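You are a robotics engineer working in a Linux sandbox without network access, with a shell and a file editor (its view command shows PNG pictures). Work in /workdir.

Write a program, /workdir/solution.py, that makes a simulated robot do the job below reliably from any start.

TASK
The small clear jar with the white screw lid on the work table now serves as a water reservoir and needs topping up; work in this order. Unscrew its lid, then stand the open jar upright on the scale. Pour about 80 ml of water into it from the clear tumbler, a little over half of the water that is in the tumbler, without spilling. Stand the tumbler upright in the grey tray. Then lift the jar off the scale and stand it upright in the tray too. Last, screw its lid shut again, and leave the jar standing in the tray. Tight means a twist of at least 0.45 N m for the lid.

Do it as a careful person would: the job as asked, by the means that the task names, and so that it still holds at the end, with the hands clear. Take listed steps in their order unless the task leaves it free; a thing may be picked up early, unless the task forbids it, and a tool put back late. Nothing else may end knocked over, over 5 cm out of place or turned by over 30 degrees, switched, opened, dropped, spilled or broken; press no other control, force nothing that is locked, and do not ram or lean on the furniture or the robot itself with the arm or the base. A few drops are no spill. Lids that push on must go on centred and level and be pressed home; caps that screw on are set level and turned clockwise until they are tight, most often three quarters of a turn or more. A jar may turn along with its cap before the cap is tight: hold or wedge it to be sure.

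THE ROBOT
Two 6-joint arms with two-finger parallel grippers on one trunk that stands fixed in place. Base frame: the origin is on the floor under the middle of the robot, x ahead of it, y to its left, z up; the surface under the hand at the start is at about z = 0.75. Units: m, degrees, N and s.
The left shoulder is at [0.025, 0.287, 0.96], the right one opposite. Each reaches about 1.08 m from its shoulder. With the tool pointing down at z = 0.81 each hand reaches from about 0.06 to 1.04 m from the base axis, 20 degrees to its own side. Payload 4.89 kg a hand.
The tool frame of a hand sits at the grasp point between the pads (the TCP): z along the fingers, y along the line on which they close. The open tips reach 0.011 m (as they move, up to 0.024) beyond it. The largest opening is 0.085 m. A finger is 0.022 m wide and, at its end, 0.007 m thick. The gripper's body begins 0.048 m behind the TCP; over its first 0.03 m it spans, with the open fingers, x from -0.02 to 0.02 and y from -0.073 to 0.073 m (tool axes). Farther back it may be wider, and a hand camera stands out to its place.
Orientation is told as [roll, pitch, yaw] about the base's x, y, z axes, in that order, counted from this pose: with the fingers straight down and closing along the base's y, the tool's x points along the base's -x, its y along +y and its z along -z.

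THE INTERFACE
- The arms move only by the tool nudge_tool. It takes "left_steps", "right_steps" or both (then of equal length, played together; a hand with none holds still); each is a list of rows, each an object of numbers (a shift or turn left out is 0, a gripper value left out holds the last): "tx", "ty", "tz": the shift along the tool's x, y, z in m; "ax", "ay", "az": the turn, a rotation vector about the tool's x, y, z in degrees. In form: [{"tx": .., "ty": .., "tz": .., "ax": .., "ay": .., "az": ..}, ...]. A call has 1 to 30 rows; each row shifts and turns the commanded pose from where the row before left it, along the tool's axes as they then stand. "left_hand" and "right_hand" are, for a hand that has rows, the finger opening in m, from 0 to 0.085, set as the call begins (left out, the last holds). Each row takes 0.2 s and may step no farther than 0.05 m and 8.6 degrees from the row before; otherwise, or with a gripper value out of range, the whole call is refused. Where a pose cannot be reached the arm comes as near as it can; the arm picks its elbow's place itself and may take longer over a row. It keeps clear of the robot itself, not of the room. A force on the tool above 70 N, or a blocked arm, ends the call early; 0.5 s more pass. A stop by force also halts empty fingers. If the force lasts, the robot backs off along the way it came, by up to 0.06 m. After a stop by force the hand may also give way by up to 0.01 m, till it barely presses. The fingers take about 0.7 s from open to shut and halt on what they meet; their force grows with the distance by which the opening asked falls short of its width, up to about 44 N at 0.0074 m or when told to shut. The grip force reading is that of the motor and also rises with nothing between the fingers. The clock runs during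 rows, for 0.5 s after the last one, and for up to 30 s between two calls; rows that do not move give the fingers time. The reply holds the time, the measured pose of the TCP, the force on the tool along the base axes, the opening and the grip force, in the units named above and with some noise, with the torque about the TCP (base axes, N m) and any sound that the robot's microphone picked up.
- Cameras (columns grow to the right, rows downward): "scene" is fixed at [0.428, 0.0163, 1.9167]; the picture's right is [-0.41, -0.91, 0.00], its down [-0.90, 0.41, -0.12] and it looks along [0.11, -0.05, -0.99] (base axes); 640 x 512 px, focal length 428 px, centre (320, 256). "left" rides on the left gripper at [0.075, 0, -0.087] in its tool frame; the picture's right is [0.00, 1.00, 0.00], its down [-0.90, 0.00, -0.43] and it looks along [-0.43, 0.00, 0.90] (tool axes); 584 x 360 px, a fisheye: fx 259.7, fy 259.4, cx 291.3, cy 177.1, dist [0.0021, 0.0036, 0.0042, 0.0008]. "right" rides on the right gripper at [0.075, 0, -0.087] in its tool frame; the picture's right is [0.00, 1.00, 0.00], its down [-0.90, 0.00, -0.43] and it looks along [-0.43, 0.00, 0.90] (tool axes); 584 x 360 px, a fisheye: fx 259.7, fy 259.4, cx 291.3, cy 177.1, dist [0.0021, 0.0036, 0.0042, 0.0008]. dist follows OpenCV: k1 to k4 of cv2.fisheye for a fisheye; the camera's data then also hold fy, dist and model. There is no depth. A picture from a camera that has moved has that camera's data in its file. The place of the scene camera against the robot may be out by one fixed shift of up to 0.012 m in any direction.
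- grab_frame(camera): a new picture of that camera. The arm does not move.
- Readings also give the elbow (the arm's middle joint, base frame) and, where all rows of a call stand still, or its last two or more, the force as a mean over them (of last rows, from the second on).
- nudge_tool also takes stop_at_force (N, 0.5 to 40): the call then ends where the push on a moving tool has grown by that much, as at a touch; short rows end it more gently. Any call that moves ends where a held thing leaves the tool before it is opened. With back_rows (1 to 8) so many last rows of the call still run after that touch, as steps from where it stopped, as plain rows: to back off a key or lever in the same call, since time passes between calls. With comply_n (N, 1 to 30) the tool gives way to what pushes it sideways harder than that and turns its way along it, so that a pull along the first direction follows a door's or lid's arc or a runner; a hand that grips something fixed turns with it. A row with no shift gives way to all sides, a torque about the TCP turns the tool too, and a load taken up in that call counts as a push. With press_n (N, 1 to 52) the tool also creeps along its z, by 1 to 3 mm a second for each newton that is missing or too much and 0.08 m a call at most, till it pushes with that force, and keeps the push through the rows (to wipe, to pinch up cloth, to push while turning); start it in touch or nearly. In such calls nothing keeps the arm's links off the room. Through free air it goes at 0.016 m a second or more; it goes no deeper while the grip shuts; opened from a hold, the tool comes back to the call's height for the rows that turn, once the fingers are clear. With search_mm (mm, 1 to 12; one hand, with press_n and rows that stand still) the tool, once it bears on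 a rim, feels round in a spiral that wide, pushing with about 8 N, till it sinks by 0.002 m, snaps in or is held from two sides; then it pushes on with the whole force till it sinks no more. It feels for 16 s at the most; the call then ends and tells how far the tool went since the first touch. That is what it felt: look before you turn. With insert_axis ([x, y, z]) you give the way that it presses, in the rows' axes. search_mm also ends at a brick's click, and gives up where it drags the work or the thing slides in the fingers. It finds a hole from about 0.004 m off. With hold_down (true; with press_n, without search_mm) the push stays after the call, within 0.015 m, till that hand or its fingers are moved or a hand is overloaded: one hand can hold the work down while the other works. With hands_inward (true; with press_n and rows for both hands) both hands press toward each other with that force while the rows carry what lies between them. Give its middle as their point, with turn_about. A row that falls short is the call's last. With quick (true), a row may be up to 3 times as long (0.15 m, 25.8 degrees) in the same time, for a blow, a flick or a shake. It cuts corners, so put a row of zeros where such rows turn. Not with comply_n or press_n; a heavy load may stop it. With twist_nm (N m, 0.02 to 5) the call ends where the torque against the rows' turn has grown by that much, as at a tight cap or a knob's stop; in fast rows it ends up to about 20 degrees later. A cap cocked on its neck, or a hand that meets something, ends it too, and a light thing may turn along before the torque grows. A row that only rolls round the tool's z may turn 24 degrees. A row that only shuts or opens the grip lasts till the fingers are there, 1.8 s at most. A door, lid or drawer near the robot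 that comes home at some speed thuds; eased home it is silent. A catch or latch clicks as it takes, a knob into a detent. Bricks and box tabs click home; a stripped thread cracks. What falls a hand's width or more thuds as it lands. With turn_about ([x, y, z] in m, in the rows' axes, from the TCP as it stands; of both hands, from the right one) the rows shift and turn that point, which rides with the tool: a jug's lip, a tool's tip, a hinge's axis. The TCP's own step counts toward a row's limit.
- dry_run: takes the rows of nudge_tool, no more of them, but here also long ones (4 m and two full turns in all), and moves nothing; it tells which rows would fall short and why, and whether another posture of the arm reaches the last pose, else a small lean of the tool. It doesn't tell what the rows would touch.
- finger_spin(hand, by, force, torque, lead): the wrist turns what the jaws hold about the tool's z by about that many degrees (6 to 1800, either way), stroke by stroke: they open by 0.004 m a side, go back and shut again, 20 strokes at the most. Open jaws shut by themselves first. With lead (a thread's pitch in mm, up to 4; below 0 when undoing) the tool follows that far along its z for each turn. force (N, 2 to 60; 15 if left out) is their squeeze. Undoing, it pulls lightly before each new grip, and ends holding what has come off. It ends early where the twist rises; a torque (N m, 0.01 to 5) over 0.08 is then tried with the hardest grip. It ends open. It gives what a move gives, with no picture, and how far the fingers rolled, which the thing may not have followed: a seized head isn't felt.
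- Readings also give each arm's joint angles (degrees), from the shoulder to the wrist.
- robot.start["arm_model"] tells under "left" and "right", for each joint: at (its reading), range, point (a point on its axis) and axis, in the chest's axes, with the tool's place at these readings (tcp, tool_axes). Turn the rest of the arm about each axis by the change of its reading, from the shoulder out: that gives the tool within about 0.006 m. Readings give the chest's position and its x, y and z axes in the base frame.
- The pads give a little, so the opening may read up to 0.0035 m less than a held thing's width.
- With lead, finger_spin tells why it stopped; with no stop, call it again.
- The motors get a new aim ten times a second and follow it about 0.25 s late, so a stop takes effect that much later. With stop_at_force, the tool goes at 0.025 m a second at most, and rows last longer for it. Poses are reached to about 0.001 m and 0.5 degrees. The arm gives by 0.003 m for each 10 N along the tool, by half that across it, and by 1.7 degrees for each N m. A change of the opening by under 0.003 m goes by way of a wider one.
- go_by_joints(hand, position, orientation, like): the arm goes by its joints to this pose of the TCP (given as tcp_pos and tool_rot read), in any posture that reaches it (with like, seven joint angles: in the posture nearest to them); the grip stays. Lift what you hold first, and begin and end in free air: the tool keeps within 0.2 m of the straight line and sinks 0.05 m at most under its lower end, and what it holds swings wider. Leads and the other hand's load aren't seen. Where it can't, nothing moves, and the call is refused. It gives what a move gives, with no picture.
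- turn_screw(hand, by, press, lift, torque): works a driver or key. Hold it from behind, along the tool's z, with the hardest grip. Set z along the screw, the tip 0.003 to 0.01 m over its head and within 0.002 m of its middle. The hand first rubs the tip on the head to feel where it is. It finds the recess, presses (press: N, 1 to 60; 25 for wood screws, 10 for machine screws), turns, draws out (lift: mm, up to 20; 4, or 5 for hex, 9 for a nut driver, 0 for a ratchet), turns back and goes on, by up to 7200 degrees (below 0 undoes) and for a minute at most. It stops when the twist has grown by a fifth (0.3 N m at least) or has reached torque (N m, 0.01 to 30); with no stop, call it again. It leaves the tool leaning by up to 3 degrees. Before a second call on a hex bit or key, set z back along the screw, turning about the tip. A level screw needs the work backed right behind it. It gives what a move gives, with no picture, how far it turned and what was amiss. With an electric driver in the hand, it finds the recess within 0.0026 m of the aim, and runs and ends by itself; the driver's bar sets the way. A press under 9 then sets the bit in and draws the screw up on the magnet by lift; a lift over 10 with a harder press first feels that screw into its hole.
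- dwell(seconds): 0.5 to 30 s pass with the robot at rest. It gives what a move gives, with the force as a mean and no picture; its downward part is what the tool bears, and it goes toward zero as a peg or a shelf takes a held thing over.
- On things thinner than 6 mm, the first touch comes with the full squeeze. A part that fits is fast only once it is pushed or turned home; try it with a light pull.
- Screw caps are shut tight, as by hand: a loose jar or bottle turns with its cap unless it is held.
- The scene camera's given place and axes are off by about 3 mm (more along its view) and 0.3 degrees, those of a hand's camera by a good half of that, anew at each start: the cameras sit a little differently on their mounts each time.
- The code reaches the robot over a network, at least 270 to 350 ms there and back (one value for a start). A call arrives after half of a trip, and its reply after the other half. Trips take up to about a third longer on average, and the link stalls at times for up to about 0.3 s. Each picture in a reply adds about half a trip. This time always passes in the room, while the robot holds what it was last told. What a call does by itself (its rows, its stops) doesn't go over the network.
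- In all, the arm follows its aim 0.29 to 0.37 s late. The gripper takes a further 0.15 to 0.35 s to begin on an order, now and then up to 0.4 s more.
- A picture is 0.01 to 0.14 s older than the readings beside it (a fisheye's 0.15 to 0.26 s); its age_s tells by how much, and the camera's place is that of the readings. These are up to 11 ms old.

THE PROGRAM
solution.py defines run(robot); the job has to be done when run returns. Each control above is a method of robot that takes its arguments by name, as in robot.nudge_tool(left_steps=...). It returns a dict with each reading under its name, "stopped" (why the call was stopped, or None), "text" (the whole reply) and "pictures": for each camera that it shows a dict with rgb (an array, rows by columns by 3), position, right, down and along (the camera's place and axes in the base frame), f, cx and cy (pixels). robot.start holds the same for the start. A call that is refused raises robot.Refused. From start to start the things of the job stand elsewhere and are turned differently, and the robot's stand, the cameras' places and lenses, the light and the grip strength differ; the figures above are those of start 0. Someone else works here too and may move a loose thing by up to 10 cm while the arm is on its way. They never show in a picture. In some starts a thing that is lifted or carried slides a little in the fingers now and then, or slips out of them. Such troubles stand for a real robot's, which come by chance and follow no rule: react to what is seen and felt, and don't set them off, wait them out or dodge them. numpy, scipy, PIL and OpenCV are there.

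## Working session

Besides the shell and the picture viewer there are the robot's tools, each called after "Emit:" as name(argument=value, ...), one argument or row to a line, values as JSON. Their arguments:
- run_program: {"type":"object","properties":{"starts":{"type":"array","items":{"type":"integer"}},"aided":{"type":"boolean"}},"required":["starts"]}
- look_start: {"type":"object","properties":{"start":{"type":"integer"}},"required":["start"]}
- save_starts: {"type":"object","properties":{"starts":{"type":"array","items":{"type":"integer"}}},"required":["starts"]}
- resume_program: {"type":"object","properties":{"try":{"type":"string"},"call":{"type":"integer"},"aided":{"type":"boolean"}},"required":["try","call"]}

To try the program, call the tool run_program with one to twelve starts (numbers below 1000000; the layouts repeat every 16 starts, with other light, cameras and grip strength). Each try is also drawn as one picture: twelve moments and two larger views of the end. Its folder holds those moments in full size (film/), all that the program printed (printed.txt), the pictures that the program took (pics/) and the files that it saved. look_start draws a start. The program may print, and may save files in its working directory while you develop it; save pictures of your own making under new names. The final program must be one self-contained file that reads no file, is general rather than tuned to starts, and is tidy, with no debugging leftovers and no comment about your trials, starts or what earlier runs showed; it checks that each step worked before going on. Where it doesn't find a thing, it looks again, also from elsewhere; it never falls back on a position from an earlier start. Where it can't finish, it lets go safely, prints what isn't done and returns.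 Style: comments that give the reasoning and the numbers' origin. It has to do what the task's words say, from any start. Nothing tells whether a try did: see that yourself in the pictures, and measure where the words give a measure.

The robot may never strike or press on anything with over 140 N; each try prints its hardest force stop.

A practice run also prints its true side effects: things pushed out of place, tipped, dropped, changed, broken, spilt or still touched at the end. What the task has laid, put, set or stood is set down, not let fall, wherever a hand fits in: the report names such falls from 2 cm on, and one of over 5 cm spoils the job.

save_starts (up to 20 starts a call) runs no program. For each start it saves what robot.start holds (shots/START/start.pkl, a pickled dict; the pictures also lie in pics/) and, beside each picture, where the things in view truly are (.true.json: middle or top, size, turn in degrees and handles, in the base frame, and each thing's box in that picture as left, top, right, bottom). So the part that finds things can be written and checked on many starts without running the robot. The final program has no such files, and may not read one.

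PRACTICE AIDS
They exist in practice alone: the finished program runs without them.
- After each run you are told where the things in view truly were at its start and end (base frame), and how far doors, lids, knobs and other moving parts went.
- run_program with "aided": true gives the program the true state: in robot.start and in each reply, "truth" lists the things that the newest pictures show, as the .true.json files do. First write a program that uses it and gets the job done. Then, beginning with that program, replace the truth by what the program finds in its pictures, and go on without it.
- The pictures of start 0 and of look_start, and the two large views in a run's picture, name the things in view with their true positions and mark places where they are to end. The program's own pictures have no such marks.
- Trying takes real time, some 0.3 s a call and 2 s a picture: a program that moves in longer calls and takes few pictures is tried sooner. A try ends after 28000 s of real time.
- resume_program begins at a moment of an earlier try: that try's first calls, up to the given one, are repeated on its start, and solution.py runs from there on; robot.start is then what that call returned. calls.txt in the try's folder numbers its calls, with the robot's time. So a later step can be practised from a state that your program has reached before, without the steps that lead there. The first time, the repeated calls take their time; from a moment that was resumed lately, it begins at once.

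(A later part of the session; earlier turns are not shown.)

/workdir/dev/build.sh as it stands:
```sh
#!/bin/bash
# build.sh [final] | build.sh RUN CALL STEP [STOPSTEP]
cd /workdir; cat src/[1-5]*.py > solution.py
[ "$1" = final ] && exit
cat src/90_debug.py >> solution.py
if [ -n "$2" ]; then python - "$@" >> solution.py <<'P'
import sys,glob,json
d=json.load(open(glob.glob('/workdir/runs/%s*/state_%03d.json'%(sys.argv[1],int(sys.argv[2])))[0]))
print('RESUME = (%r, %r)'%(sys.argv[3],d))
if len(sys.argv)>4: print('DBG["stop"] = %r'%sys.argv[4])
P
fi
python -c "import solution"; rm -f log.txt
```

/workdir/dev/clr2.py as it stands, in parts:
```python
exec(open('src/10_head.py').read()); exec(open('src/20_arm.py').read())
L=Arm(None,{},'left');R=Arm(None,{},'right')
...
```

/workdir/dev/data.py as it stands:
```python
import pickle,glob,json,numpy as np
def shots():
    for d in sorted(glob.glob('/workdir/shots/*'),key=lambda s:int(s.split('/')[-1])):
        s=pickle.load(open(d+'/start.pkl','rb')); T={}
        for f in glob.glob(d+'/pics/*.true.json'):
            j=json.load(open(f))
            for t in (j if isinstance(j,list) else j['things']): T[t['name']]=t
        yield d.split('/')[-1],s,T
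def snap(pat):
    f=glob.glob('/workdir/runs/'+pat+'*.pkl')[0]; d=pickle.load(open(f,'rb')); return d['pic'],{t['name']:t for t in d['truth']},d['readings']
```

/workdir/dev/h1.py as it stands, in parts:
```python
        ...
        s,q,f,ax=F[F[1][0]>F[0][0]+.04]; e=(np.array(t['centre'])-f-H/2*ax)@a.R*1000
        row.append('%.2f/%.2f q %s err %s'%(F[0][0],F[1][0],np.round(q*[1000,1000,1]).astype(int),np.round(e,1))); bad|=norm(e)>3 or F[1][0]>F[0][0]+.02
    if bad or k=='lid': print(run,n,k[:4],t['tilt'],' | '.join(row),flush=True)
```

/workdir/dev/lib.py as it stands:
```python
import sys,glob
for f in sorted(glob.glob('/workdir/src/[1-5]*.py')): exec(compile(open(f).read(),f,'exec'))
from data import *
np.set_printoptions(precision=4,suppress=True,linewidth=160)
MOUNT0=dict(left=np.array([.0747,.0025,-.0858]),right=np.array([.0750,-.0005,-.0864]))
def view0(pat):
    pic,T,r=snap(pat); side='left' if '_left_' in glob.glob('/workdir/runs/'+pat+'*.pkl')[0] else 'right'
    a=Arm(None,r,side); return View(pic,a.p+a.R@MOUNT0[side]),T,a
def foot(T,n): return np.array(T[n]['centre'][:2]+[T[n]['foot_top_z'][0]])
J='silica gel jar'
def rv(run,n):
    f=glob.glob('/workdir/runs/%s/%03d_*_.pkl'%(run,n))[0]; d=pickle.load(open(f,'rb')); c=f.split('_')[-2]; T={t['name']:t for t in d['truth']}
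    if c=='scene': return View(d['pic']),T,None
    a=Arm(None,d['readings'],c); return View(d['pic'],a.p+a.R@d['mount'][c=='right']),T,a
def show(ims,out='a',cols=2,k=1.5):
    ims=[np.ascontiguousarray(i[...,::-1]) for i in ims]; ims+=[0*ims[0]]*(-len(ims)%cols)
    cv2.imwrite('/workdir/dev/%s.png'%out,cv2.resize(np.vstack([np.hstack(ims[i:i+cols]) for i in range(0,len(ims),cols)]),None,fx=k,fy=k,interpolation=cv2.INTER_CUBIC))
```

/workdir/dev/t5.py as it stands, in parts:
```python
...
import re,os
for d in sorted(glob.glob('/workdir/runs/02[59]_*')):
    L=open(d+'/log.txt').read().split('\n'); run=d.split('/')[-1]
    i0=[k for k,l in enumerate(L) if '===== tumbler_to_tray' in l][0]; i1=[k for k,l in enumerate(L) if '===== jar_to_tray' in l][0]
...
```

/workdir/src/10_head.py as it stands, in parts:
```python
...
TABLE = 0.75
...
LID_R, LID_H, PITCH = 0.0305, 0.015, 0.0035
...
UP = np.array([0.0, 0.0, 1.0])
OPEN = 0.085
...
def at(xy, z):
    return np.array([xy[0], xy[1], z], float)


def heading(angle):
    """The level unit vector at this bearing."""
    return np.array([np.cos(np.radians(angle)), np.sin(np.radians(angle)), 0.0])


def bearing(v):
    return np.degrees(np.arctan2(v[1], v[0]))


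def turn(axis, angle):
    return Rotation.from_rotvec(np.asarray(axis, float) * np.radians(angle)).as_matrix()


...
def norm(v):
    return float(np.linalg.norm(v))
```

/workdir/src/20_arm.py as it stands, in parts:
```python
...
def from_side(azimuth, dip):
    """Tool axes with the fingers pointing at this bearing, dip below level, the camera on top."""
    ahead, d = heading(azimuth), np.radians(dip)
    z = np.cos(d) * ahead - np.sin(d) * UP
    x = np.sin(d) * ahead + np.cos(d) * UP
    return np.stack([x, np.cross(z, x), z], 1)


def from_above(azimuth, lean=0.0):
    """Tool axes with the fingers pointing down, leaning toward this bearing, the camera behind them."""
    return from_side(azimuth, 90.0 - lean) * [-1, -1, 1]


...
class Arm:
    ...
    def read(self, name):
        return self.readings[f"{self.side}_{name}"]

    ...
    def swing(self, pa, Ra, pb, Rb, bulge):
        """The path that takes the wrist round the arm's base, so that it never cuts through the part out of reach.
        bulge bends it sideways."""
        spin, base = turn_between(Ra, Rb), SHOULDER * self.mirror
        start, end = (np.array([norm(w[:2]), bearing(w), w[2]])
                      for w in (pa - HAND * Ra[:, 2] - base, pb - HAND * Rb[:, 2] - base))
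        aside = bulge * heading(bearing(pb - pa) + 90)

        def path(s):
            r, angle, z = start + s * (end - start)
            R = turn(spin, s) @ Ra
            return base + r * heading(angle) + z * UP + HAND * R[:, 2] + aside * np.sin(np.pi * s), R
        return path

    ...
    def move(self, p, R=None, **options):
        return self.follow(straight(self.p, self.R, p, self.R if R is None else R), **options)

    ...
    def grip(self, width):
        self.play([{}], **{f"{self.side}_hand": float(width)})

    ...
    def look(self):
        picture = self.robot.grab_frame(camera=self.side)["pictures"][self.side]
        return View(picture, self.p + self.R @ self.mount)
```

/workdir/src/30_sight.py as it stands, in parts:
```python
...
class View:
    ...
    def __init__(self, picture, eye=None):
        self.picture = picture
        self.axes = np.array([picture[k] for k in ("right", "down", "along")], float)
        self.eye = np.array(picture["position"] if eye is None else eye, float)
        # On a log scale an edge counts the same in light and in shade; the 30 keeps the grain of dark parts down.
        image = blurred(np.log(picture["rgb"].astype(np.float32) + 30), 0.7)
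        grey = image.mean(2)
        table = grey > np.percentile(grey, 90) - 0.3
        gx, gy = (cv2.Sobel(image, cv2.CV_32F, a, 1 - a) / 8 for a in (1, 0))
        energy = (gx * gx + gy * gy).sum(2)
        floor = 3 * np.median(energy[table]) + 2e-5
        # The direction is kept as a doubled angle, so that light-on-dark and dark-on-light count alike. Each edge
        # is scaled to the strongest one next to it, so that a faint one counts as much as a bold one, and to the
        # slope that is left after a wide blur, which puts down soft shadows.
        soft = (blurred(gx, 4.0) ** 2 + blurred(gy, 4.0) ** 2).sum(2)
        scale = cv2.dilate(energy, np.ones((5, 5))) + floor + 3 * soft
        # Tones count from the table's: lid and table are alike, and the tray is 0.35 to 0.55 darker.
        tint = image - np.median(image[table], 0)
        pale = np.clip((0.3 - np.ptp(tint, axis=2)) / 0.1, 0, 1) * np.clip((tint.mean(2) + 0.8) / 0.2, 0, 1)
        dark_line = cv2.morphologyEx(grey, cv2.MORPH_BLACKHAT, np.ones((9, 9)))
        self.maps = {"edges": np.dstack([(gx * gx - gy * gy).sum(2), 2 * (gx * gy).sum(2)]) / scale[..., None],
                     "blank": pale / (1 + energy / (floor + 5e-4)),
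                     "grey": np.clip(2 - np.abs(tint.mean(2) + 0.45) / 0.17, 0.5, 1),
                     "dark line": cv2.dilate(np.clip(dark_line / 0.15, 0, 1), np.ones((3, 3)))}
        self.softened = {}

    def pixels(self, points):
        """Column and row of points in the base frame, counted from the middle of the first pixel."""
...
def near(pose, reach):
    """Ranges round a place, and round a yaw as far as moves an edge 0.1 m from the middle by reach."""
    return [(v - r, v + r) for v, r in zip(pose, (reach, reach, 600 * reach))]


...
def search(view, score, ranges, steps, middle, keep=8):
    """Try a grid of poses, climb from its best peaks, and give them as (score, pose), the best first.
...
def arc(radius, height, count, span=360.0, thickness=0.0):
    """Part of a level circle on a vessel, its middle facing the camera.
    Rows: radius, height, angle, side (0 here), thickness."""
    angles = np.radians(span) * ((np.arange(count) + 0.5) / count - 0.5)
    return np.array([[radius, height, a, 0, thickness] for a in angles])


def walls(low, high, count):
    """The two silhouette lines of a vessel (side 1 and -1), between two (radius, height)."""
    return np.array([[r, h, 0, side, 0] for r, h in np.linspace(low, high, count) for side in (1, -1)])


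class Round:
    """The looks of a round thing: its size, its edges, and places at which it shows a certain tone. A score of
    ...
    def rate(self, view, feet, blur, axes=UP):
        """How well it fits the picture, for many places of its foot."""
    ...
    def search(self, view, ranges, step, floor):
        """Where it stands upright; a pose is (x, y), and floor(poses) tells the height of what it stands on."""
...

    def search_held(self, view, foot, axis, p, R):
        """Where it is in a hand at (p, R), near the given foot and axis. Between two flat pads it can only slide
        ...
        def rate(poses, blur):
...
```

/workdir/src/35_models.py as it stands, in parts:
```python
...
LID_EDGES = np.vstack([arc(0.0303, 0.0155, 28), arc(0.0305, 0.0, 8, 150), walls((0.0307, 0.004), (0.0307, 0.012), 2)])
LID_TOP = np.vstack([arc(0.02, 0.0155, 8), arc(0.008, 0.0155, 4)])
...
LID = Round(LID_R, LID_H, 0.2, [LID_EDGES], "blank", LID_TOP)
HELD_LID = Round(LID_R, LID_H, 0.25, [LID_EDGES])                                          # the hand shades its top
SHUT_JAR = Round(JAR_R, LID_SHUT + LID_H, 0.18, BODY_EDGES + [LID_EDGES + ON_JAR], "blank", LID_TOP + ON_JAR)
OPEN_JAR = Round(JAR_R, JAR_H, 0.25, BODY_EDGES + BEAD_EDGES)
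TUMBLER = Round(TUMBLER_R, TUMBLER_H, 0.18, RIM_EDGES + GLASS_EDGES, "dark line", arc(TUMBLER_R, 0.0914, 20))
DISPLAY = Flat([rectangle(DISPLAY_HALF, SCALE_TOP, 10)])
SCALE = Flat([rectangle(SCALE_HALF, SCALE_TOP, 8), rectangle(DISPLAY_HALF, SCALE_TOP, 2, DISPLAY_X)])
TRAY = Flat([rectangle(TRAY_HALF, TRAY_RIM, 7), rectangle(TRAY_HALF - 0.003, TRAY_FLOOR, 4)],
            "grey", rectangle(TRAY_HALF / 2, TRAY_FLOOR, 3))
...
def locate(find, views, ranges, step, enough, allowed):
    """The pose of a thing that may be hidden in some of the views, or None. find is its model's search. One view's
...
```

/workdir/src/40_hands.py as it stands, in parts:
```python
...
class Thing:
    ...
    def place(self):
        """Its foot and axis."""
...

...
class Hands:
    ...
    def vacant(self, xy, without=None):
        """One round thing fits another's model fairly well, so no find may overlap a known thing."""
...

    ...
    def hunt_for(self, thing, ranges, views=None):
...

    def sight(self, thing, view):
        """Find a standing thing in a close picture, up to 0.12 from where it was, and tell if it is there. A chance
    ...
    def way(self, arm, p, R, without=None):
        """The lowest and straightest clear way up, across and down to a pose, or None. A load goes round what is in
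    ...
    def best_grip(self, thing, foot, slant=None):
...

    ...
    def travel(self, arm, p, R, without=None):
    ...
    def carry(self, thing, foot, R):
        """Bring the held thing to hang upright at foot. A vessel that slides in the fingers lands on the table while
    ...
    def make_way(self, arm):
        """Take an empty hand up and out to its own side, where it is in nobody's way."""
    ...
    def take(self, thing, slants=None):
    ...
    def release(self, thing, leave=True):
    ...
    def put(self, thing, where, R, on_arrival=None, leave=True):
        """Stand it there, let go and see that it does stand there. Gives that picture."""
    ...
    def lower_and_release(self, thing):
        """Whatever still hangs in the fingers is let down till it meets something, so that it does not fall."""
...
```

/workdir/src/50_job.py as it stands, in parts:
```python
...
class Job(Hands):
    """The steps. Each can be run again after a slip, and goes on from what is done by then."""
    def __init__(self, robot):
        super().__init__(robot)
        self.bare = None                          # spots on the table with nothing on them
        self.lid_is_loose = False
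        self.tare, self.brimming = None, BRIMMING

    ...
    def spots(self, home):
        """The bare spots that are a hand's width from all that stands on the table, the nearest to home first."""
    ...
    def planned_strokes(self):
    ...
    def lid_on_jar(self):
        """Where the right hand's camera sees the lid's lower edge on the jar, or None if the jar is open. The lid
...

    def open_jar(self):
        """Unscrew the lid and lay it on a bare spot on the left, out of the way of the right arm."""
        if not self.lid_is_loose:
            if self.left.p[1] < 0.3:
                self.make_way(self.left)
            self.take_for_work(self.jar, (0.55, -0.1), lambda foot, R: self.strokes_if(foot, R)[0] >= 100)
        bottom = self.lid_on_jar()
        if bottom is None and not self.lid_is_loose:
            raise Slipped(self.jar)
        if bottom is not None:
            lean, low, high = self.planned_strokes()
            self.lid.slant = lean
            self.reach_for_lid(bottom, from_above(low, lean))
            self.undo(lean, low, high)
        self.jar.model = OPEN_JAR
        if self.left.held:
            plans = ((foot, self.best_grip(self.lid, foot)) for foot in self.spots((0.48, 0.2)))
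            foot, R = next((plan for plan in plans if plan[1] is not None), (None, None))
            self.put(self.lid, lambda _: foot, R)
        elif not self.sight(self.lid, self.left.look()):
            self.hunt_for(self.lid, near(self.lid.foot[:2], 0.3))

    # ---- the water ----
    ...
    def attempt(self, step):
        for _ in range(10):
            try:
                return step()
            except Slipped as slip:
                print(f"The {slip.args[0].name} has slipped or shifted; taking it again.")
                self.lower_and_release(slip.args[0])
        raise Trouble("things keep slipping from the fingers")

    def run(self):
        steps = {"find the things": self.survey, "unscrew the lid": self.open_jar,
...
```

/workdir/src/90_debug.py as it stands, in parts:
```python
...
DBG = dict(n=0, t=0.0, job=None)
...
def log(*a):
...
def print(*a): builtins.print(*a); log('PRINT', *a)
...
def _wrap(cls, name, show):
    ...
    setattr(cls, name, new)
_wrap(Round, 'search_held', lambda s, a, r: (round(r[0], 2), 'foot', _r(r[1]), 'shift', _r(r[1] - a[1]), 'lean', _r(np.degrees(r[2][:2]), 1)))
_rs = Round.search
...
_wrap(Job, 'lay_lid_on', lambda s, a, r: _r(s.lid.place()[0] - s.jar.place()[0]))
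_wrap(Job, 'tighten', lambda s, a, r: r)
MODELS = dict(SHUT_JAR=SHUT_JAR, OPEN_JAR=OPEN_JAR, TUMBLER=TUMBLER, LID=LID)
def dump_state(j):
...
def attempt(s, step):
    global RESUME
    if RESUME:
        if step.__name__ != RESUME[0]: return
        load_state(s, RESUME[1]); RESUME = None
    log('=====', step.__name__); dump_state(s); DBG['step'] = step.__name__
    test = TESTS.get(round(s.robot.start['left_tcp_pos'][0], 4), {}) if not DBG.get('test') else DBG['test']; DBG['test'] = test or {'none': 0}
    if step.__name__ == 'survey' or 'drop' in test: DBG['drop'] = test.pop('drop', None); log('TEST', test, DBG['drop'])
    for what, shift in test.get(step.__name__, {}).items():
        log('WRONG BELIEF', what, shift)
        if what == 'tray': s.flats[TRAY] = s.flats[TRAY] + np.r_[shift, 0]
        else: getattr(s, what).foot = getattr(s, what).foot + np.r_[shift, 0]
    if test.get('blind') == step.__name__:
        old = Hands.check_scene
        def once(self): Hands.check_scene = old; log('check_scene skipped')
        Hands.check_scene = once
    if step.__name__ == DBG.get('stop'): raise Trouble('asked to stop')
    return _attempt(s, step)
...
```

```bash
cd /workdir; for r in 20001 20004 20007 20006 20008; do echo == $r; grep -A22 "FORCED" runs/030_start$r/log.txt | sed 's/cpu.*//' | cut -c1-190; done; cd dev; cat > t6.py <<'E'
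from lib import *
ims=[]
for r,lid in (('20001',[.652,-.018,.757]),('20004',[.46,-.212,.758]),('20007',[.873,.137,.777])):
    d='/workdir/runs/030_start'+r; L=open(d+'/log.txt').read(); n0=int(L[:L.index('FORCED')].split('\n')[-1][1:4])
    fs=[f for f in sorted(glob.glob(d+'/*_.pkl')) if int(f.split('/')[-1][:3])>n0][:8]
    for f in fs:
        n=int(f.split('/')[-1][:3]); v,T,a=rv('030_start'+r,n); u,w=v.pixels(np.array(lid)); im=v.picture['rgb']
        h=int(max(40,.06*v.picture['f']/norm(np.array(lid)-v.eye))); c=cv2.getRectSubPix(im,(2*h,2*h),(float(u),float(w))); c=cv2.resize(c,(220,220),interpolation=cv2.INTER_CUBIC)
        s=LID.search(v,near(np.array(lid[:2]),.016),.003,lambda xy:np.full(len(xy),lid[2]-.0075))[0][0]
        cv2.putText(c,'%d %s %.2f'%(n,f.split('_')[-2],s),(3,15),0,.5,(255,0,0),1); ims.append(c)
        if 'lid' in T and n==int(fs[2].split('/')[-1][:3]): print(r,T['lid'])
show(ims,'a',8,1)
E
python t6.py
```

```text
== 20001
[ 44 121.8] FORCED DROP at 0.0734727313634829 [0.5694, -0.0351, 0.8743]
[ 47 128.9]   L 1 {'left_hand': 0.0} p [0.5692, -0.0342, 0.8965] w 0.0002 F [-0.3, -0.6, -0.4] Tz -0.02  
[ 47 128.9] PRINT The lid has slipped or shifted; taking it again.
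[ 48 130.9]   L 1 {'left_hand': 0.085} p [0.5691, -0.0342, 0.8965] w 0.0851 F [0.5, -0.1, -0.7] Tz 0.02  
[ 49 133.5]   L 8  p [0.5697, -0.0341, 0.9759] w 0.0851 F [-0.2, 0.5, -0.8] Tz 0.0  
[ 50 133.5] PIC right
[ 50 133.5] lid_on_jar (None, 'jar', [0.5396, -0.1019, 0.75]) 
[ 51 133.5] PIC left
[ 51 133.5] sight ('lid', False, [0.5688, -0.0346, 0.75], [(0.06, [0.5826, -0.0373]), (0.23, [0.5373, -0.1054])]) 
[ 52 133.5] PIC scene
[ 53 133.5] PIC left
[ 54 133.5] PIC right
[ 55 146.6]   L 16  p [0.4993, 0.4004, 1.1201] w 0.0851 F [0.0, -0.3, -0.4] Tz 0.03  
[ 56 146.6] PIC scene
[ 57 146.6] PIC left
[ 58 146.6] PIC right
[ 59 155.3]   L 8  p [0.4499, 0.1998, 1.12] w 0.0851 F [-0.3, -0.2, -0.6] Tz 0.03  
[ 60 155.3] PIC scene
[ 61 155.3] PIC left
[ 62 155.3] PIC right
[ 63 164.3]   L 8  p [0.6506, 0.2494, 1.1201] w 0.0851 F [1.2, -0.4, 0.4] Tz -0.02  
[ 64 164.3] PIC scene
[ 65 164.3] PIC left
== 20004
[ 25  78.4] FORCED DROP at 0.01332782455189706 [0.5424, -0.231, 0.8873]
[ 28  85.4]   L 1 {'left_hand': 0.0} p [0.5429, -0.2307, 0.911] w 0.0 F [0.4, -0.7, 3.9] Tz -0.02  
[ 28  85.4] PRINT The lid has slipped or shifted; taking it again.
[ 29  87.6]   L 1 {'left_hand': 0.085} p [0.5424, -0.2305, 0.9089] w 0.0853 F [0.0, 0.4, 0.1] Tz -0.01  
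[ 30  90.1]   L 8  p [0.5425, -0.2299, 0.9893] w 0.0853 F [0.5, -0.4, 0.7] Tz -0.03  
[ 31  90.1] PIC right
[ 31  90.1] lid_on_jar (None, 'jar', [0.5402, -0.2441, 0.75]) 
[ 32  90.1] PIC left
[ 32  90.1] sight ('lid', False, [0.5424, -0.2313, 0.75], [(0.13, [0.5427, -0.2425]), (0.16, [0.567, -0.1618])]) 
[ 33  90.1] PIC scene
[ 34  90.1] PIC left
[ 35  90.1] PIC right
[ 36 105.0]   L 23  p [0.5029, 0.3996, 1.117] w 0.0853 F [0.0, -0.1, 0.3] Tz 0.02  
[ 37 105.0] PIC scene
[ 38 105.0] PIC left
[ 39 105.0] PIC right
[ 40 113.9]   L 8  p [0.4508, 0.2012, 1.1205] w 0.0853 F [-0.2, -0.2, 0.1] Tz 0.02  
[ 41 113.9] PIC scene
[ 42 113.9] PIC left
[ 43 113.9] PIC right
[ 44 123.0]   L 8  p [0.6493, 0.2493, 1.1196] w 0.0853 F [0.3, 0.6, 0.8] Tz 0.0  
[ 45 123.0] PIC scene
[ 46 123.0] PIC left
== 20007
[126 359.1] FORCED DROP at 0.01231114942576489 [0.8951, 0.1955, 0.8903]
[129 367.0]   L 1 {'left_hand': 0.0} p [0.8972, 0.1929, 0.907] w 0.0002 F [0.1, 0.3, 0.1] Tz 0.02  
[129 367.0] PRINT The lid has slipped or shifted; taking it again.
[130 369.0]   L 1 {'left_hand': 0.085} p [0.8972, 0.1929, 0.9072] w 0.0854 F [-0.4, 0.1, -0.1] Tz -0.03  
[131 371.6]   L 8  p [0.896, 0.1958, 0.9883] w 0.0854 F [0.1, 0.3, -0.2] Tz 0.02  
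[131 371.6] planned_strokes (0, -115, 60) 
[132 371.6] PIC right
[132 371.6] lid_on_jar (None, 'jar', [0.9068, 0.1924, 0.754]) 
[133 371.6] PIC scene
[134 371.6] PIC left
[135 371.6] PIC right
[136 384.1]   L 15  p [0.5015, 0.4021, 1.1226] w 0.0854 F [-0.3, 0.5, -0.3] Tz -0.02  
[137 384.1] PIC scene
[138 384.1] PIC left
[139 384.1] PIC right
[140 393.5]   L 8  p [0.4496, 0.1975, 1.1192] w 0.0854 F [0.2, -1.1, 1.2] Tz -0.04  
[141 393.5] PIC scene
[142 393.5] PIC left
[143 393.5] PIC right
[144 403.0]   L 8  p [0.6504, 0.2498, 1.1205] w 0.0854 F [0.2, -0.1, -0.6] Tz 0.02  
[145 403.0] PIC scene
[146 403.0] PIC left
[147 403.0] PIC right
== 20006
[114 329.2] FORCED DROP at 0.14732188493729834 [0.7657, 0.1918, 0.8581]
[117 336.2]   L 1 {'left_hand': 0.0} p [0.7663, 0.1935, 0.8782] w 0.0001 F [0.1, -0.5, 0.0] Tz -0.01  
[117 336.2] PRINT The lid has slipped or shifted; taking it again.
[118 338.1]   L 1 {'left_hand': 0.085} p [0.7663, 0.1935, 0.8782] w 0.0854 F [-1.0, 0.4, 0.1] Tz 0.03  
[119 340.8]   L 8  p [0.7671, 0.1943, 0.9593] w 0.0854 F [0.7, 0.0, -0.5] Tz 0.0  
[119 340.8] planned_strokes (0, -115, 60) 
[120 340.8] PIC right
[120 340.8] lid_on_jar (None, 'jar', [0.9058, 0.1463, 0.754]) 
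[120 340.8] choose_grip ('lid', 0, -20) 
[121 345.8]   L 11  p [0.765, 0.1921, 0.8712] w 0.0854 F [0.5, -0.5, 1.2] Tz -0.06  
[122 345.8] PIC left
[122 345.8] sight ('lid', True, [0.7909, 0.2117, 0.75], [(0.05, [0.775, 0.2037]), (0.48, [0.7909, 0.2117])]) 
[122 345.8] choose_grip ('lid', 0, -90) 
[123 351.2]   L 13  p [0.7903, 0.2112, 0.8712] w 0.0854 F [-1.0, -0.4, 0.1] Tz -0.02  
[124 351.2] PIC left
[124 351.2] sight ('lid', True, [0.7919, 0.212, 0.75], [(0.46, [0.7919, 0.212]), (0.46, [0.7919, 0.212])]) 
[125 354.1]   L 4  p [0.7926, 0.213, 0.8025] w 0.0854 F [-1.2, -0.4, 0.2] Tz -0.03  
[126 354.1] PIC left
[126 354.1] sight ('lid', True, [0.7915, 0.2117, 0.75], [(0.41, [0.7915, 0.2117]), (0.4, [0.7916, 0.2117])]) 
[127 358.0]   L 9 {'stop_at_force': 5} p [0.7908, 0.2108, 0.7714] w 0.0854 F [-0.2, -0.4, 0.0] Tz 0.01  
[128 358.0] PIC left
[128 358.0] sight ('lid', True, [0.7914, 0.2118, 0.75], [(0.28, [0.7914, 0.2118]), (0.28, [0.7915, 0.2118])]) 
[129 361.5]   L 1 {'left_hand': 0.0} p [0.791, 0.2108, 0.7716] w 0.0602 F [-0.5, 0.4, 2.5] Tz 0.02  
== 20008
[ 25  76.2] FORCED DROP at 0.03765884631796799 [0.5109, -0.0579, 0.8822]
[ 28  83.5]   L 1 {'left_hand': 0.0} p [0.5114, -0.0596, 0.9044] w 0.0002 F [0.9, -0.2, 1.1] Tz 0.04  
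[ 28  83.5] PRINT The lid has slipped or shifted; taking it again.
[ 29  85.4]   L 1 {'left_hand': 0.085} p [0.5114, -0.0596, 0.9044] w 0.0854 F [-1.6, 0.5, 0.1] Tz -0.01  
[ 30  87.9]   L 8  p [0.5109, -0.0584, 0.984] w 0.0854 F [-0.6, 0.2, -1.0] Tz 0.01  
[ 31  87.9] PIC right
[ 31  87.9] lid_on_jar (None, 'jar', [0.4863, -0.0863, 0.7499]) 
[ 32  87.9] PIC left
[ 32  87.9] sight ('lid', True, [0.6175, 0.0544, 0.768], [(0.11, [0.5053, -0.0793]), (0.49, [0.6175, 0.0544])]) 
[ 32  87.9] ===== jar_to_scale
[ 33  94.8]   L 19  p [0.5221, 0.4697, 1.1206] w 0.0854 F [0.5, 0.5, 0.3] Tz 0.02  
[ 34  98.9]   L 0  p [0.64, 0.4702, 1.0801] w 0.0854 F [0.6, 0.4, 0.2] Tz 0.02  
[ 35 101.2]   R 5  p [0.4805, -0.0882, 0.866] w 0.069 F [-0.1, 0.3, -1.3] Tz -0.02  
[ 36 103.0] dwell {'left_contact_force': [1.5, -1.1, -0.3], 'left_mean force': [0.06, 0.01, 0.19], 'right_contact_force': [-0.1, -0.9, -2.3], 'right_mean force': [-0.03, -0.17, -1.68]}
[ 37 117.2]   R 24 {'stop_at_force': 2} p [0.7235, 0.107, 0.8666] w 0.069 F [-0.4, -0.5, -2.8] Tz 0.0  
[ 38 119.0] dwell {'left_contact_force': [0.4, -0.1, 0.2], 'left_mean force': [-0.26, 0.07, 0.36], 'right_contact_force': [-0.4, -1.3, -1.6], 'right_mean force': [-0.15, -0.12, -1.86]}
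[ 39 121.1]   R 6 {'stop_at_force': 5} p [0.7236, 0.107, 0.851] w 0.069 F [-0.8, 0.2, -2.2] Tz -0.02  
[ 40 123.5]   R 22 {'stop_at_force': 3.0} p [0.7244, 0.107, 0.846] w 0.069 F [-0.1, -0.4, 0.6] Tz 0.03 STOP stopped in row 8 (right hand): the force on the tool changed by as muc 
[ 41 125.1]   R 1 {'right_hand': 0.085} p [0.7243, 0.107, 0.8461] w 0.0847 F [0.0, 0.0, 1.1] Tz -0.04  
[ 42 127.4]   R 7  p [0.6961, 0.0433, 0.8617] w 0.0847 F [-0.1, -0.2, 0.0] Tz 0.02  
[ 43 127.4] PIC right
[ 43 127.4] sight ('jar', True, [0.7268, 0.1133, 0.768], [(0.47, [0.7268, 0.1133]), (0.47, [0.7268, 0.1133])]) 
[ 43 127.4] ===== pour
20001 {'name': 'lid', 'centre': [0.652, -0.018, 0.757], 'size': [0.061, 0.061, 0.015], 'yaw': -128.0, 'tilt': 180, 'foot_top_z': [0.75, 0.765]}
20004 {'name': 'lid', 'centre': [0.535, -0.216, 0.864], 'size': [0.061, 0.061, 0.015], 'yaw': -60.0, 'tilt': 39, 'foot_top_z': [0.835, 0.893]}
20007 {'name': 'lid', 'centre': [0.879, 0.176, 0.856], 'size': [0.061, 0.061, 0.015], 'yaw': -49.0, 'tilt': 70, 'foot_top_z': [0.813, 0.898]}
```

View /workdir/dev/a.png

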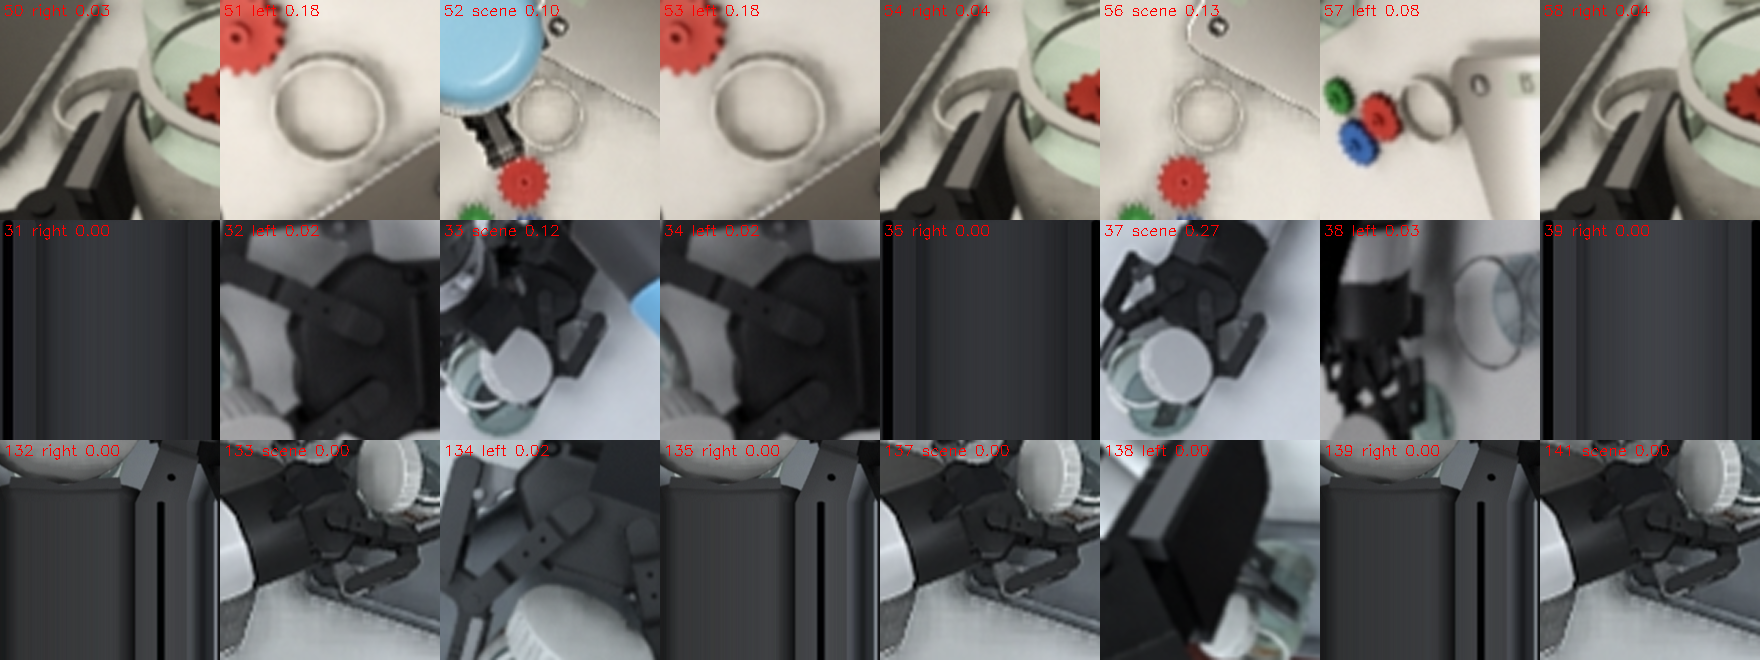

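```bash
cd /workdir/dev; cat > t7.py <<'E'
from lib import *
def ring(r,h,n,t): return [arc(r,h,n,thickness=s*t) for s in(1,-1)]
IN=np.vstack([arc(0.016,0.002,8),arc(0.008,0.002,4)])
M=dict(LID=LID,HELD=HELD_LID,
 ring=Round(LID_R,LID_H,.2,ring(.0293,.015,20,.0011)+[arc(.0305,0,8,150),walls((.0307,.004),(.0307,.012),2)]),
 ringb=Round(LID_R,LID_H,.2,ring(.0293,.015,20,.0011)+[arc(.0305,0,8,150),walls((.0307,.004),(.0307,.012),2)],'blank',IN),
 ring2=Round(LID_R,LID_H,.2,ring(.0293,.015,20,.0016)+[arc(.0305,0,8,150),walls((.0307,.004),(.0307,.012),2)],'blank',IN),
 inner=Round(LID_R,LID_H,.2,[arc(.028,.015,24)]))
def test(run,ns,lid):
    for n in ns:
        v,T,a=rv(run,n); out=[]
        for k,m in M.items():
            r=m.search(v,near(np.array(lid),.016 if k!='inner' else .002),.003,lambda xy:np.full(len(xy),TABLE))[0]
            o=max([s for s,p in m.search(v,near(np.array(lid),.2),.005,lambda xy:np.full(len(xy),TABLE)) if norm(p-lid)>.03],default=0)
            out.append('%s %.2f(%2.0f|%.2f)'%(k,r[0],1000*norm(r[1]-lid),o))
        print(run,n,'scene' if a is None else a.side,' '.join(out))
test('030_start20001',[51,52,56,57,60,61,64,65],[.652,-.018])
test('030_start20006',[122,124,126,128],[.7915,.2117])
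v,T,a=rv('030_start20001',51); u,w=v.pixels(np.array([.652,-.018,.757])); c=cv2.getRectSubPix(v.picture['rgb'],(90,90),(float(u),float(w))); show([c,c],'a',2,8)
E
python t7.py
```

```text
030_start20001 51 left LID 0.18( 6|0.23) HELD 0.42( 2|0.31) ring 0.42( 2|0.28) ringb 0.28( 3|0.20) ring2 0.25( 1|0.19) inner 0.47( 3|0.33)
030_start20001 52 scene LID 0.10( 7|0.17) HELD 0.27( 6|0.37) ring 0.28( 9|0.34) ringb 0.11(10|0.17) ring2 0.11( 9|0.16) inner 0.31(10|0.31)
030_start20001 56 scene LID 0.13( 6|0.25) HELD 0.31(11|0.49) ring 0.33( 9|0.47) ringb 0.13(12|0.28) ring2 0.13(13|0.27) inner 0.36( 9|0.50)
030_start20001 57 left LID 0.08( 2|0.24) HELD 0.35( 2|0.30) ring 0.35( 1|0.31) ringb 0.10( 1|0.21) ring2 0.10( 1|0.20) inner 0.37( 2|0.38)
030_start20001 60 scene LID 0.13( 6|0.18) HELD 0.32(11|0.46) ring 0.33( 9|0.48) ringb 0.14(12|0.27) ring2 0.13(12|0.26) inner 0.37( 9|0.55)
030_start20001 61 left LID 0.12( 5|0.22) HELD 0.29(12|0.35) ring 0.30(14|0.40) ringb 0.15( 3|0.32) ring2 0.14( 5|0.30) inner 0.27( 4|0.52)
030_start20001 64 scene LID 0.13( 6|0.18) HELD 0.32(11|0.38) ring 0.33( 9|0.41) ringb 0.14(12|0.27) ring2 0.13(12|0.26) inner 0.36( 9|0.50)
030_start20001 65 left LID 0.13(14|0.29) HELD 0.35( 3|0.36) ring 0.37( 3|0.30) ringb 0.19( 2|0.28) ring2 0.18( 2|0.28) inner 0.43( 2|0.30)
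030_start20006 122 left LID 0.48( 1|0.14) HELD 0.50( 1|0.21) ring 0.36( 1|0.18) ringb 0.35( 1|0.14) ring2 0.29( 2|0.13) inner 0.28( 3|0.24)
030_start20006 124 left LID 0.46( 1|0.16) HELD 0.50( 1|0.29) ring 0.35( 1|0.25) ringb 0.33( 1|0.15) ring2 0.29( 3|0.15) inner 0.29( 3|0.28)
030_start20006 126 left LID 0.41( 0|0.26) HELD 0.44( 0|0.31) ring 0.26( 0|0.23) ringb 0.24( 0|0.21) ring2 0.23( 3|0.21) inner 0.20( 2|0.33)
030_start20006 128 left LID 0.28( 0|0.21) HELD 0.35( 0|0.25) ring 0.20( 3|0.22) ringb 0.13( 2|0.17) ring2 0.14( 3|0.15) inner 0.21( 3|0.28)
```

View /workdir/dev/a.png

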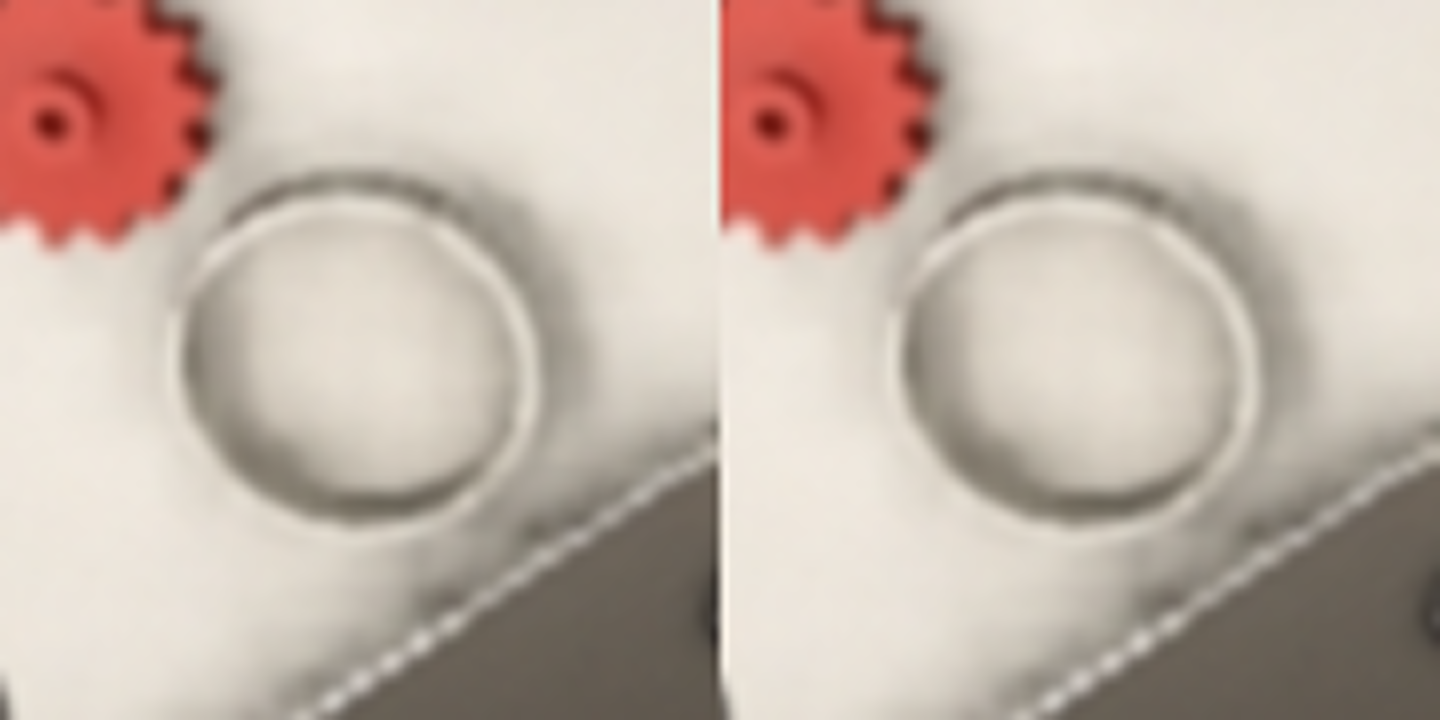

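```bash
cd /workdir; cp -r src dev/src_before_flip; python - <<'E'
def edit(p,*pairs):
    s=open(p).read()
    for a,b in pairs:
        assert s.count(a)==1,a; s=s.replace(a,b)
    open(p,'w').write(s)
edit('src/20_arm.py',
('''        bulge bends it sideways."""''','''        bulge bends it sideways. A load changes its height from 0.09 to 0.17 off the higher end, which clears a jar
        there and keeps it low for the rest of the way."""'''),
('''        aside = bulge * heading(bearing(pb - pa) + 90)

        def path(s):
            r, angle, z = start + s * (end - start)
''','''        aside = bulge * heading(bearing(pb - pa) + 90)
        slope = np.array([0.09, 0.17]) / max(norm(pb - pa), 0.17) if self.held else np.array([0, 1])
        slope = slope if pa[2] > pb[2] else 1 - slope[::-1]

        def path(s):
            (r, angle, _), z = start + s * (end - start), np.interp(s, slope, (start[2], end[2]))
'''))
edit('src/30_sight.py',
('''                     "blank": pale /''','''                     "pale": pale,
                     "blank": pale /'''))
edit('src/35_models.py',
('''HELD_LID = Round(LID_R, LID_H, 0.25, [LID_EDGES])                                          # the hand shades its top
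''','''HELD_LID = Round(LID_R, LID_H, 0.25, [LID_EDGES])                                          # the hand shades its top
FALLEN_LID = Round(LID_R, LID_H, 0.2, [LID_EDGES], "pale", LID_TOP)                        # either way up
LID_INSIDE = Round(LID_R, LID_H, 0.25, [arc(0.028, LID_H, 24)])                            # shows if it is upside down
'''))
edit('src/50_job.py',
('''        self.lid_is_loose = False
''','''        self.lid_is_loose = False
'''),
('''    def open_jar(self):
        """Unscrew the lid and lay it on a bare spot on the left, out of the way of the right arm."""
''','''    def lay_lid_aside(self):
        """On a bare spot on the left, out of the way of the right arm."""
        plans = ((foot, self.best_grip(self.lid, foot)) for foot in self.spots((0.48, 0.2)))
        foot, R = next((plan for plan in plans if plan[1] is not None), (None, None))
        self.put(self.lid, lambda _: foot, R)

    def find_fallen_lid(self):
        """It may have bounced some way. It may also lie on the right hand, which lets it down by going away."""
        centre, self.lid.foot = (self.left.p if self.lid.foot is None else self.lid.foot), None
        if self.right.held:
            self.release(self.jar)
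        self.make_way(self.right)
        self.hunt_for(self.lid, near(centre[:2], 0.25))

    def turn_lid_over(self):
        """The right hand takes the held lid from the side, between the left hand's fingers, and rolls over with it.
        Its last joint allows 170 degrees, so the left hand comes back leaning by the 10 that are missing."""
        left, right, lid = self.left, self.right, self.lid
        self.carry(lid, at((0.58, -0.05), TABLE + 0.16), from_above(-45))     # the right camera swings 0.1 below it
        middle, R = lid.place()[0] + LID_H / 2 * UP, from_side(45, 0)
        p, back = middle - 0.01 * R[:, 2], middle - 0.1 * R[:, 2]
        rolled, lean = turn(R[:, 2], 170) @ R, turn(R[:, 2], -10)
        again = middle + lean @ (left.p - middle), lean @ left.R
        self.travel(right, back, R)
        right.move(p, R, step=0.012)
        right.grip(0.0)
        left.held, lid.foot = None, None
        left.grip(0.075)
        left.move(left.p + 0.1 * UP)
        right.move(p, rolled)
        left.move(*again, step=0.012)
        left.grip(0.0)
        right.grip(OPEN)
        right.move(back, step=0.015)
        right.move(back, R)
        left.held = lid
        self.make_way(right)

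    def recover_lid(self):
        """Lay a fallen lid aside, right way up, and take hold of the jar again."""
        lid = self.lid
        self.find_fallen_lid()
        self.take(lid)
        view = self.left.look()
        _, foot, axis = HELD_LID.search_held(view, *lid.place(), self.left.p, self.left.R)
        if LID_INSIDE.rate(view, foot[None], 0.8, axis)[0] > LID_INSIDE.sure:
            self.turn_lid_over()
        self.lay_lid_aside()
        lid.model = LID
        self.take(self.jar)

    def open_jar(self):
'''),
('''            plans = ((foot, self.best_grip(self.lid, foot)) for foot in self.spots((0.48, 0.2)))
            foot, R = next((plan for plan in plans if plan[1] is not None), (None, None))
            self.put(self.lid, lambda _: foot, R)
        elif not self.sight(self.lid, self.left.look()):
            self.hunt_for(self.lid, near(self.lid.foot[:2], 0.3))
''','''            self.lay_lid_aside()
            self.lid.model = LID
        else:
            self.find_fallen_lid()
'''),
('''        lean, low, high = self.planned_strokes()
        R, bottom = from_above(high, lean), self.lid_on_jar()
        if bottom is None:
            # If it has slipped over the jar, there is no telling where it has bounced to.
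            if not left.held and (lid.foot is None or not self.vacant(lid.foot[:2], lid)):
                self.hunt_for(lid, near(jar.foot[:2], 0.3))
            self.take(lid, [lean])
''','''        bottom = self.lid_on_jar()
        if bottom is None and lid.model is FALLEN_LID and not left.held:
            self.recover_lid()
        lean, low, high = self.planned_strokes()
        R = from_above(high, lean)
        if bottom is None:
            self.take(lid, [lean])
'''),
('''                self.lower_and_release(slip.args[0])
''','''                self.lower_and_release(slip.args[0])
                if slip.args[0] is self.lid:
                    self.lid.model = FALLEN_LID
'''))
edit('src/90_debug.py',('LID=LID)','LID=LID, FALLEN_LID=FALLEN_LID)'),
('''_wrap(Job, 'tighten\'''','''_wrap(Job, 'turn_lid_over', lambda s, a, r: '')
_rate = LID_INSIDE.rate
def _inside(*a):
    r = _rate(*a); log('INSIDE', r); return r
LID_INSIDE.rate = _inside
_wrap(Job, 'tighten\''''))
E
cd dev; cat > t8.py <<'E'
from lib import *
import re
# either-way-up hunt on the pictures of the upturned lid
j=Job(type('R',(),dict(start=rv('030_start20001',51)[2].readings))()); j.flats={TRAY:np.array([.935,.23,0]),SCALE:np.array([.71,.11,0])}
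j.jar.foot=np.array([.5396,-.1019,.75]); j.tumbler.foot=np.array([.458,.12,.75])
for ns in ((52,53,54),(56,57,58),(60,61,62),(64,65,66)):
    V=[rv('030_start20001',n)[0] for n in ns]; f=partial(FALLEN_LID.search,floor=j.floor); R=near([.569,-.035],.25)
    print(ns,locate(f,V,R,.005,.56,partial(j.vacant,without=j.lid)))
    for v in V[:2]:
        for s,g in [x for x in f(v,R,.005) if j.vacant(x[1],j.lid)][:3]: print('    ',g,np.round([f(w,near(g,.016),.004)[0][0] for w in V],2))
# inner ring on upright lids in the hand
for d in sorted(glob.glob('/workdir/runs/02[59]_*')):
    L=open(d+'/log.txt').read(); L=L[L.index('===== shut_jar'):].split('\n'); k=[i for i,l in enumerate(L) if 'search_held' in l][0]; n=int(L[k][1:4])
    foot=np.array(eval(L[k].split('search_held')[1].split('cpu')[0])[2]); v,T,a=rv(d.split('/')[-1],n)
    print('%.2f/%.2f'%(LID_INSIDE.rate(v,foot[None],.8)[0],HELD_LID.rate(v,foot[None],.8)[0]),end=' ')
E
python t8.py; python gen.py plain 0 3
```

```text
(52, 53, 54) [ 0.6501 -0.0192]
     [ 0.6435 -0.0211] [0.27 0.42 0.13]
     [ 0.659  -0.0292] [0.27 0.42 0.13]
     [0.3773 0.0075] [0.18 0.11 0.  ]
     [ 0.6501 -0.0192] [0.27 0.42 0.13]
     [0.4167 0.2123] [0.11 0.2  0.  ]
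     [0.4578 0.1933] [0.04 0.18 0.  ]
(56, 57, 58) [ 0.6505 -0.0174]
     [ 0.6612 -0.0241] [0.31 0.34 0.13]
     [ 0.644  -0.0219] [0.31 0.34 0.13]
     [ 0.4653 -0.2037] [0.18 0.02 0.  ]
     [ 0.6504 -0.0173] [0.31 0.35 0.13]
     [ 0.6443 -0.0047] [0.31 0.34 0.13]
     [0.622  0.1744] [0.11 0.24 0.19]
(60, 61, 62) [ 0.6418 -0.0109]
     [ 0.6612 -0.0241] [0.32 0.27 0.13]
     [ 0.6446 -0.0187] [0.32 0.29 0.13]
     [ 0.4653 -0.2037] [0.19 0.02 0.  ]
     [ 0.6417 -0.0108] [0.32 0.29 0.13]
     [ 0.6496 -0.0184] [0.32 0.29 0.13]
     [ 0.5771 -0.1744] [0.1  0.25 0.06]
(64, 65, 66) [ 0.6528 -0.0154]
     [ 0.6612 -0.0241] [0.32 0.35 0.13]
     [ 0.6446 -0.0187] [0.32 0.35 0.13]
     [ 0.4649 -0.2034] [0.19 0.02 0.  ]
     [0.6209 0.1733] [0.12 0.37 0.18]
     [ 0.6529 -0.0156] [0.32 0.35 0.13]
     [0.6204 0.115 ] [0.1  0.22 0.15]
0.03/0.43 0.01/0.42 0.01/0.42 0.04/0.38 0.03/0.41 0.08/0.38 0.02/0.46 0.01/0.44 0.03/0.42 -0.00/0.41 0.05/0.41 0.05/0.43 0.00/0.42 0.05/0.40 0.00/0.37 0.01/0.46 0.03/0.36 -0.03/0.35 0 [0.05, 0.0] [0.49, -0.45] [0.39, 0.25] [1.01, 0.17, 5.51] ::  0 0 409s [8, 103, 35, 101, 32, 39, 79, 12] cpu 18 113 38 high 0.04 ['j1', (0, -115, 60), 't45', 't16', 'j1', (25, -65, 15), 'l25'] {} [] ['Done.']
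1 [0.0, 0.0] [0.49, -0.01] [0.45, 0.15] [0.93, 0.2, 0.92] ::  1 1 320s [8, 73, 33, 60, 31, 39, 63, 12] cpu 19 87 33 high 0.04 ['j1', (0, -115, 60), 't16', 'j1', (0, -115, 60), 'l0'] {} [] ['Done.']
2 [0.05, -0.05] [0.5, -0.07] [0.42, 0.12] [1.0, 0.05, -10.68] ::  2 2 351s [8, 75, 35, 64, 33, 38, 85, 12] cpu 14 99 33 high 0.04 ['j1', (0, -115, 60), 't16', 'j1', (25, -55, 5), 'l25'] {} [] ['Done.']
```

```bash
cd /workdir; python - <<'E'
p='src/90_debug.py'; s=open(p).read()
s=s.replace('''    if test.get('blind')''','''    if DBG.get('pre'): exec(DBG.pop('pre'), globals(), dict(s=s)); log('PRE done')
    if test.get('blind')''')
open(p,'w').write(s)
E
grep "=====" runs/029_start20005/log.txt; n=$(grep "===== shut_jar" runs/029_start20005/log.txt | cut -c2-4 | tr -d ' '); bash dev/build.sh 029_start20005 $n shut_jar; echo "DBG['pre'] = 's.make_way(s.right); s.take(s.lid); s.turn_lid_over(); s.lid.model = FALLEN_LID; s.lay_lid_aside(); s.make_way(s.left); s.take(s.jar)'" >> solution.py; echo $n
```

```text
[  0   0.0] ===== survey
[  5  23.7] ===== open_jar
[ 40 120.4] ===== jar_to_scale
[ 52 165.1] ===== pour
[ 74 228.6] ===== tumbler_to_tray
[ 84 254.1] ===== jar_to_tray
[103 310.5] ===== shut_jar
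[135 388.1] ===== leave_jar
103
```

Emit:
resume_program(
  try="029_start20005",
  call=103,
  aided=true,
)

```text
start 20005: the program ran to its end; ended at 307 s after 0 calls; force stops 0; side effects: none; picture: runs/031_start20005/film.png
truly, at the start (base frame, m): silica gel jar middle [0.397, -0.016, 0.809], turned 168.0 degrees; kitchen scale pan top [0.728, 0.06, 0.768], turned -90.0 degrees; tumbler middle [0.533, 0.029, 0.796], turned 180.0 degrees; print tray top [0.935, 0.18, 0.753], turned -90.0 degrees; lid middle [0.397, -0.016, 0.864], turned 168.0 degrees; printed gear middle [0.64, -0.182, 0.759], turned -56.0 degrees; printed gear middle [0.66, -0.13, 0.759], turned -90.0 degrees; printed gear middle [0.688, -0.175, 0.759], turned -73.0 degrees; hex key middle [0.7, 0.26, 0.752], turned -10.0 degrees; kitchen scale tare button middle [0.624, 0.005, 0.769], slid to -0.0 (shut 0.0, open 0.002); printed block middle [0.835, -0.14, 0.761], turned -86.0 degrees; kitchen scale middle [0.71, 0.06, 0.759], turned -90.0 degrees; pliers middle [0.688, -0.408, 0.758], turned -20.0 degrees
truly, at the end (base frame, m): silica gel jar middle [0.907, 0.144, 0.813], turned -129.0 degrees; kitchen scale pan top [0.728, 0.06, 0.768], turned -90.0 degrees; tumbler middle [0.915, 0.241, 0.8], turned -165.0 degrees; print tray top [0.935, 0.18, 0.753], turned -90.0 degrees; kitchen scale middle [0.71, 0.06, 0.759], turned -90.0 degrees; hex key middle [0.7, 0.26, 0.752], turned -10.0 degrees; printed block middle [0.835, -0.14, 0.761], turned -86.0 degrees; kitchen scale tare button middle [0.624, 0.005, 0.769], slid to -0.0 (shut 0.0, open 0.002); printed gear middle [0.66, -0.13, 0.759], turned -90.0 degrees; printed gear middle [0.688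, -0.175, 0.759], turned -73.0 degrees; printed gear middle [0.64, -0.182, 0.759], turned -56.0 degrees; lid middle [0.48, 0.198, 0.757], turned 92.0 degrees
truly, parts that move: kitchen scale tare button slides from 0 (shut) to 2 (open) mm: -0 at the start, -0 to -0 on the way, -0 at the end
Stopped: the right arm has no clear way. Not done: screw the lid shut, leave the jar in the tray.
```

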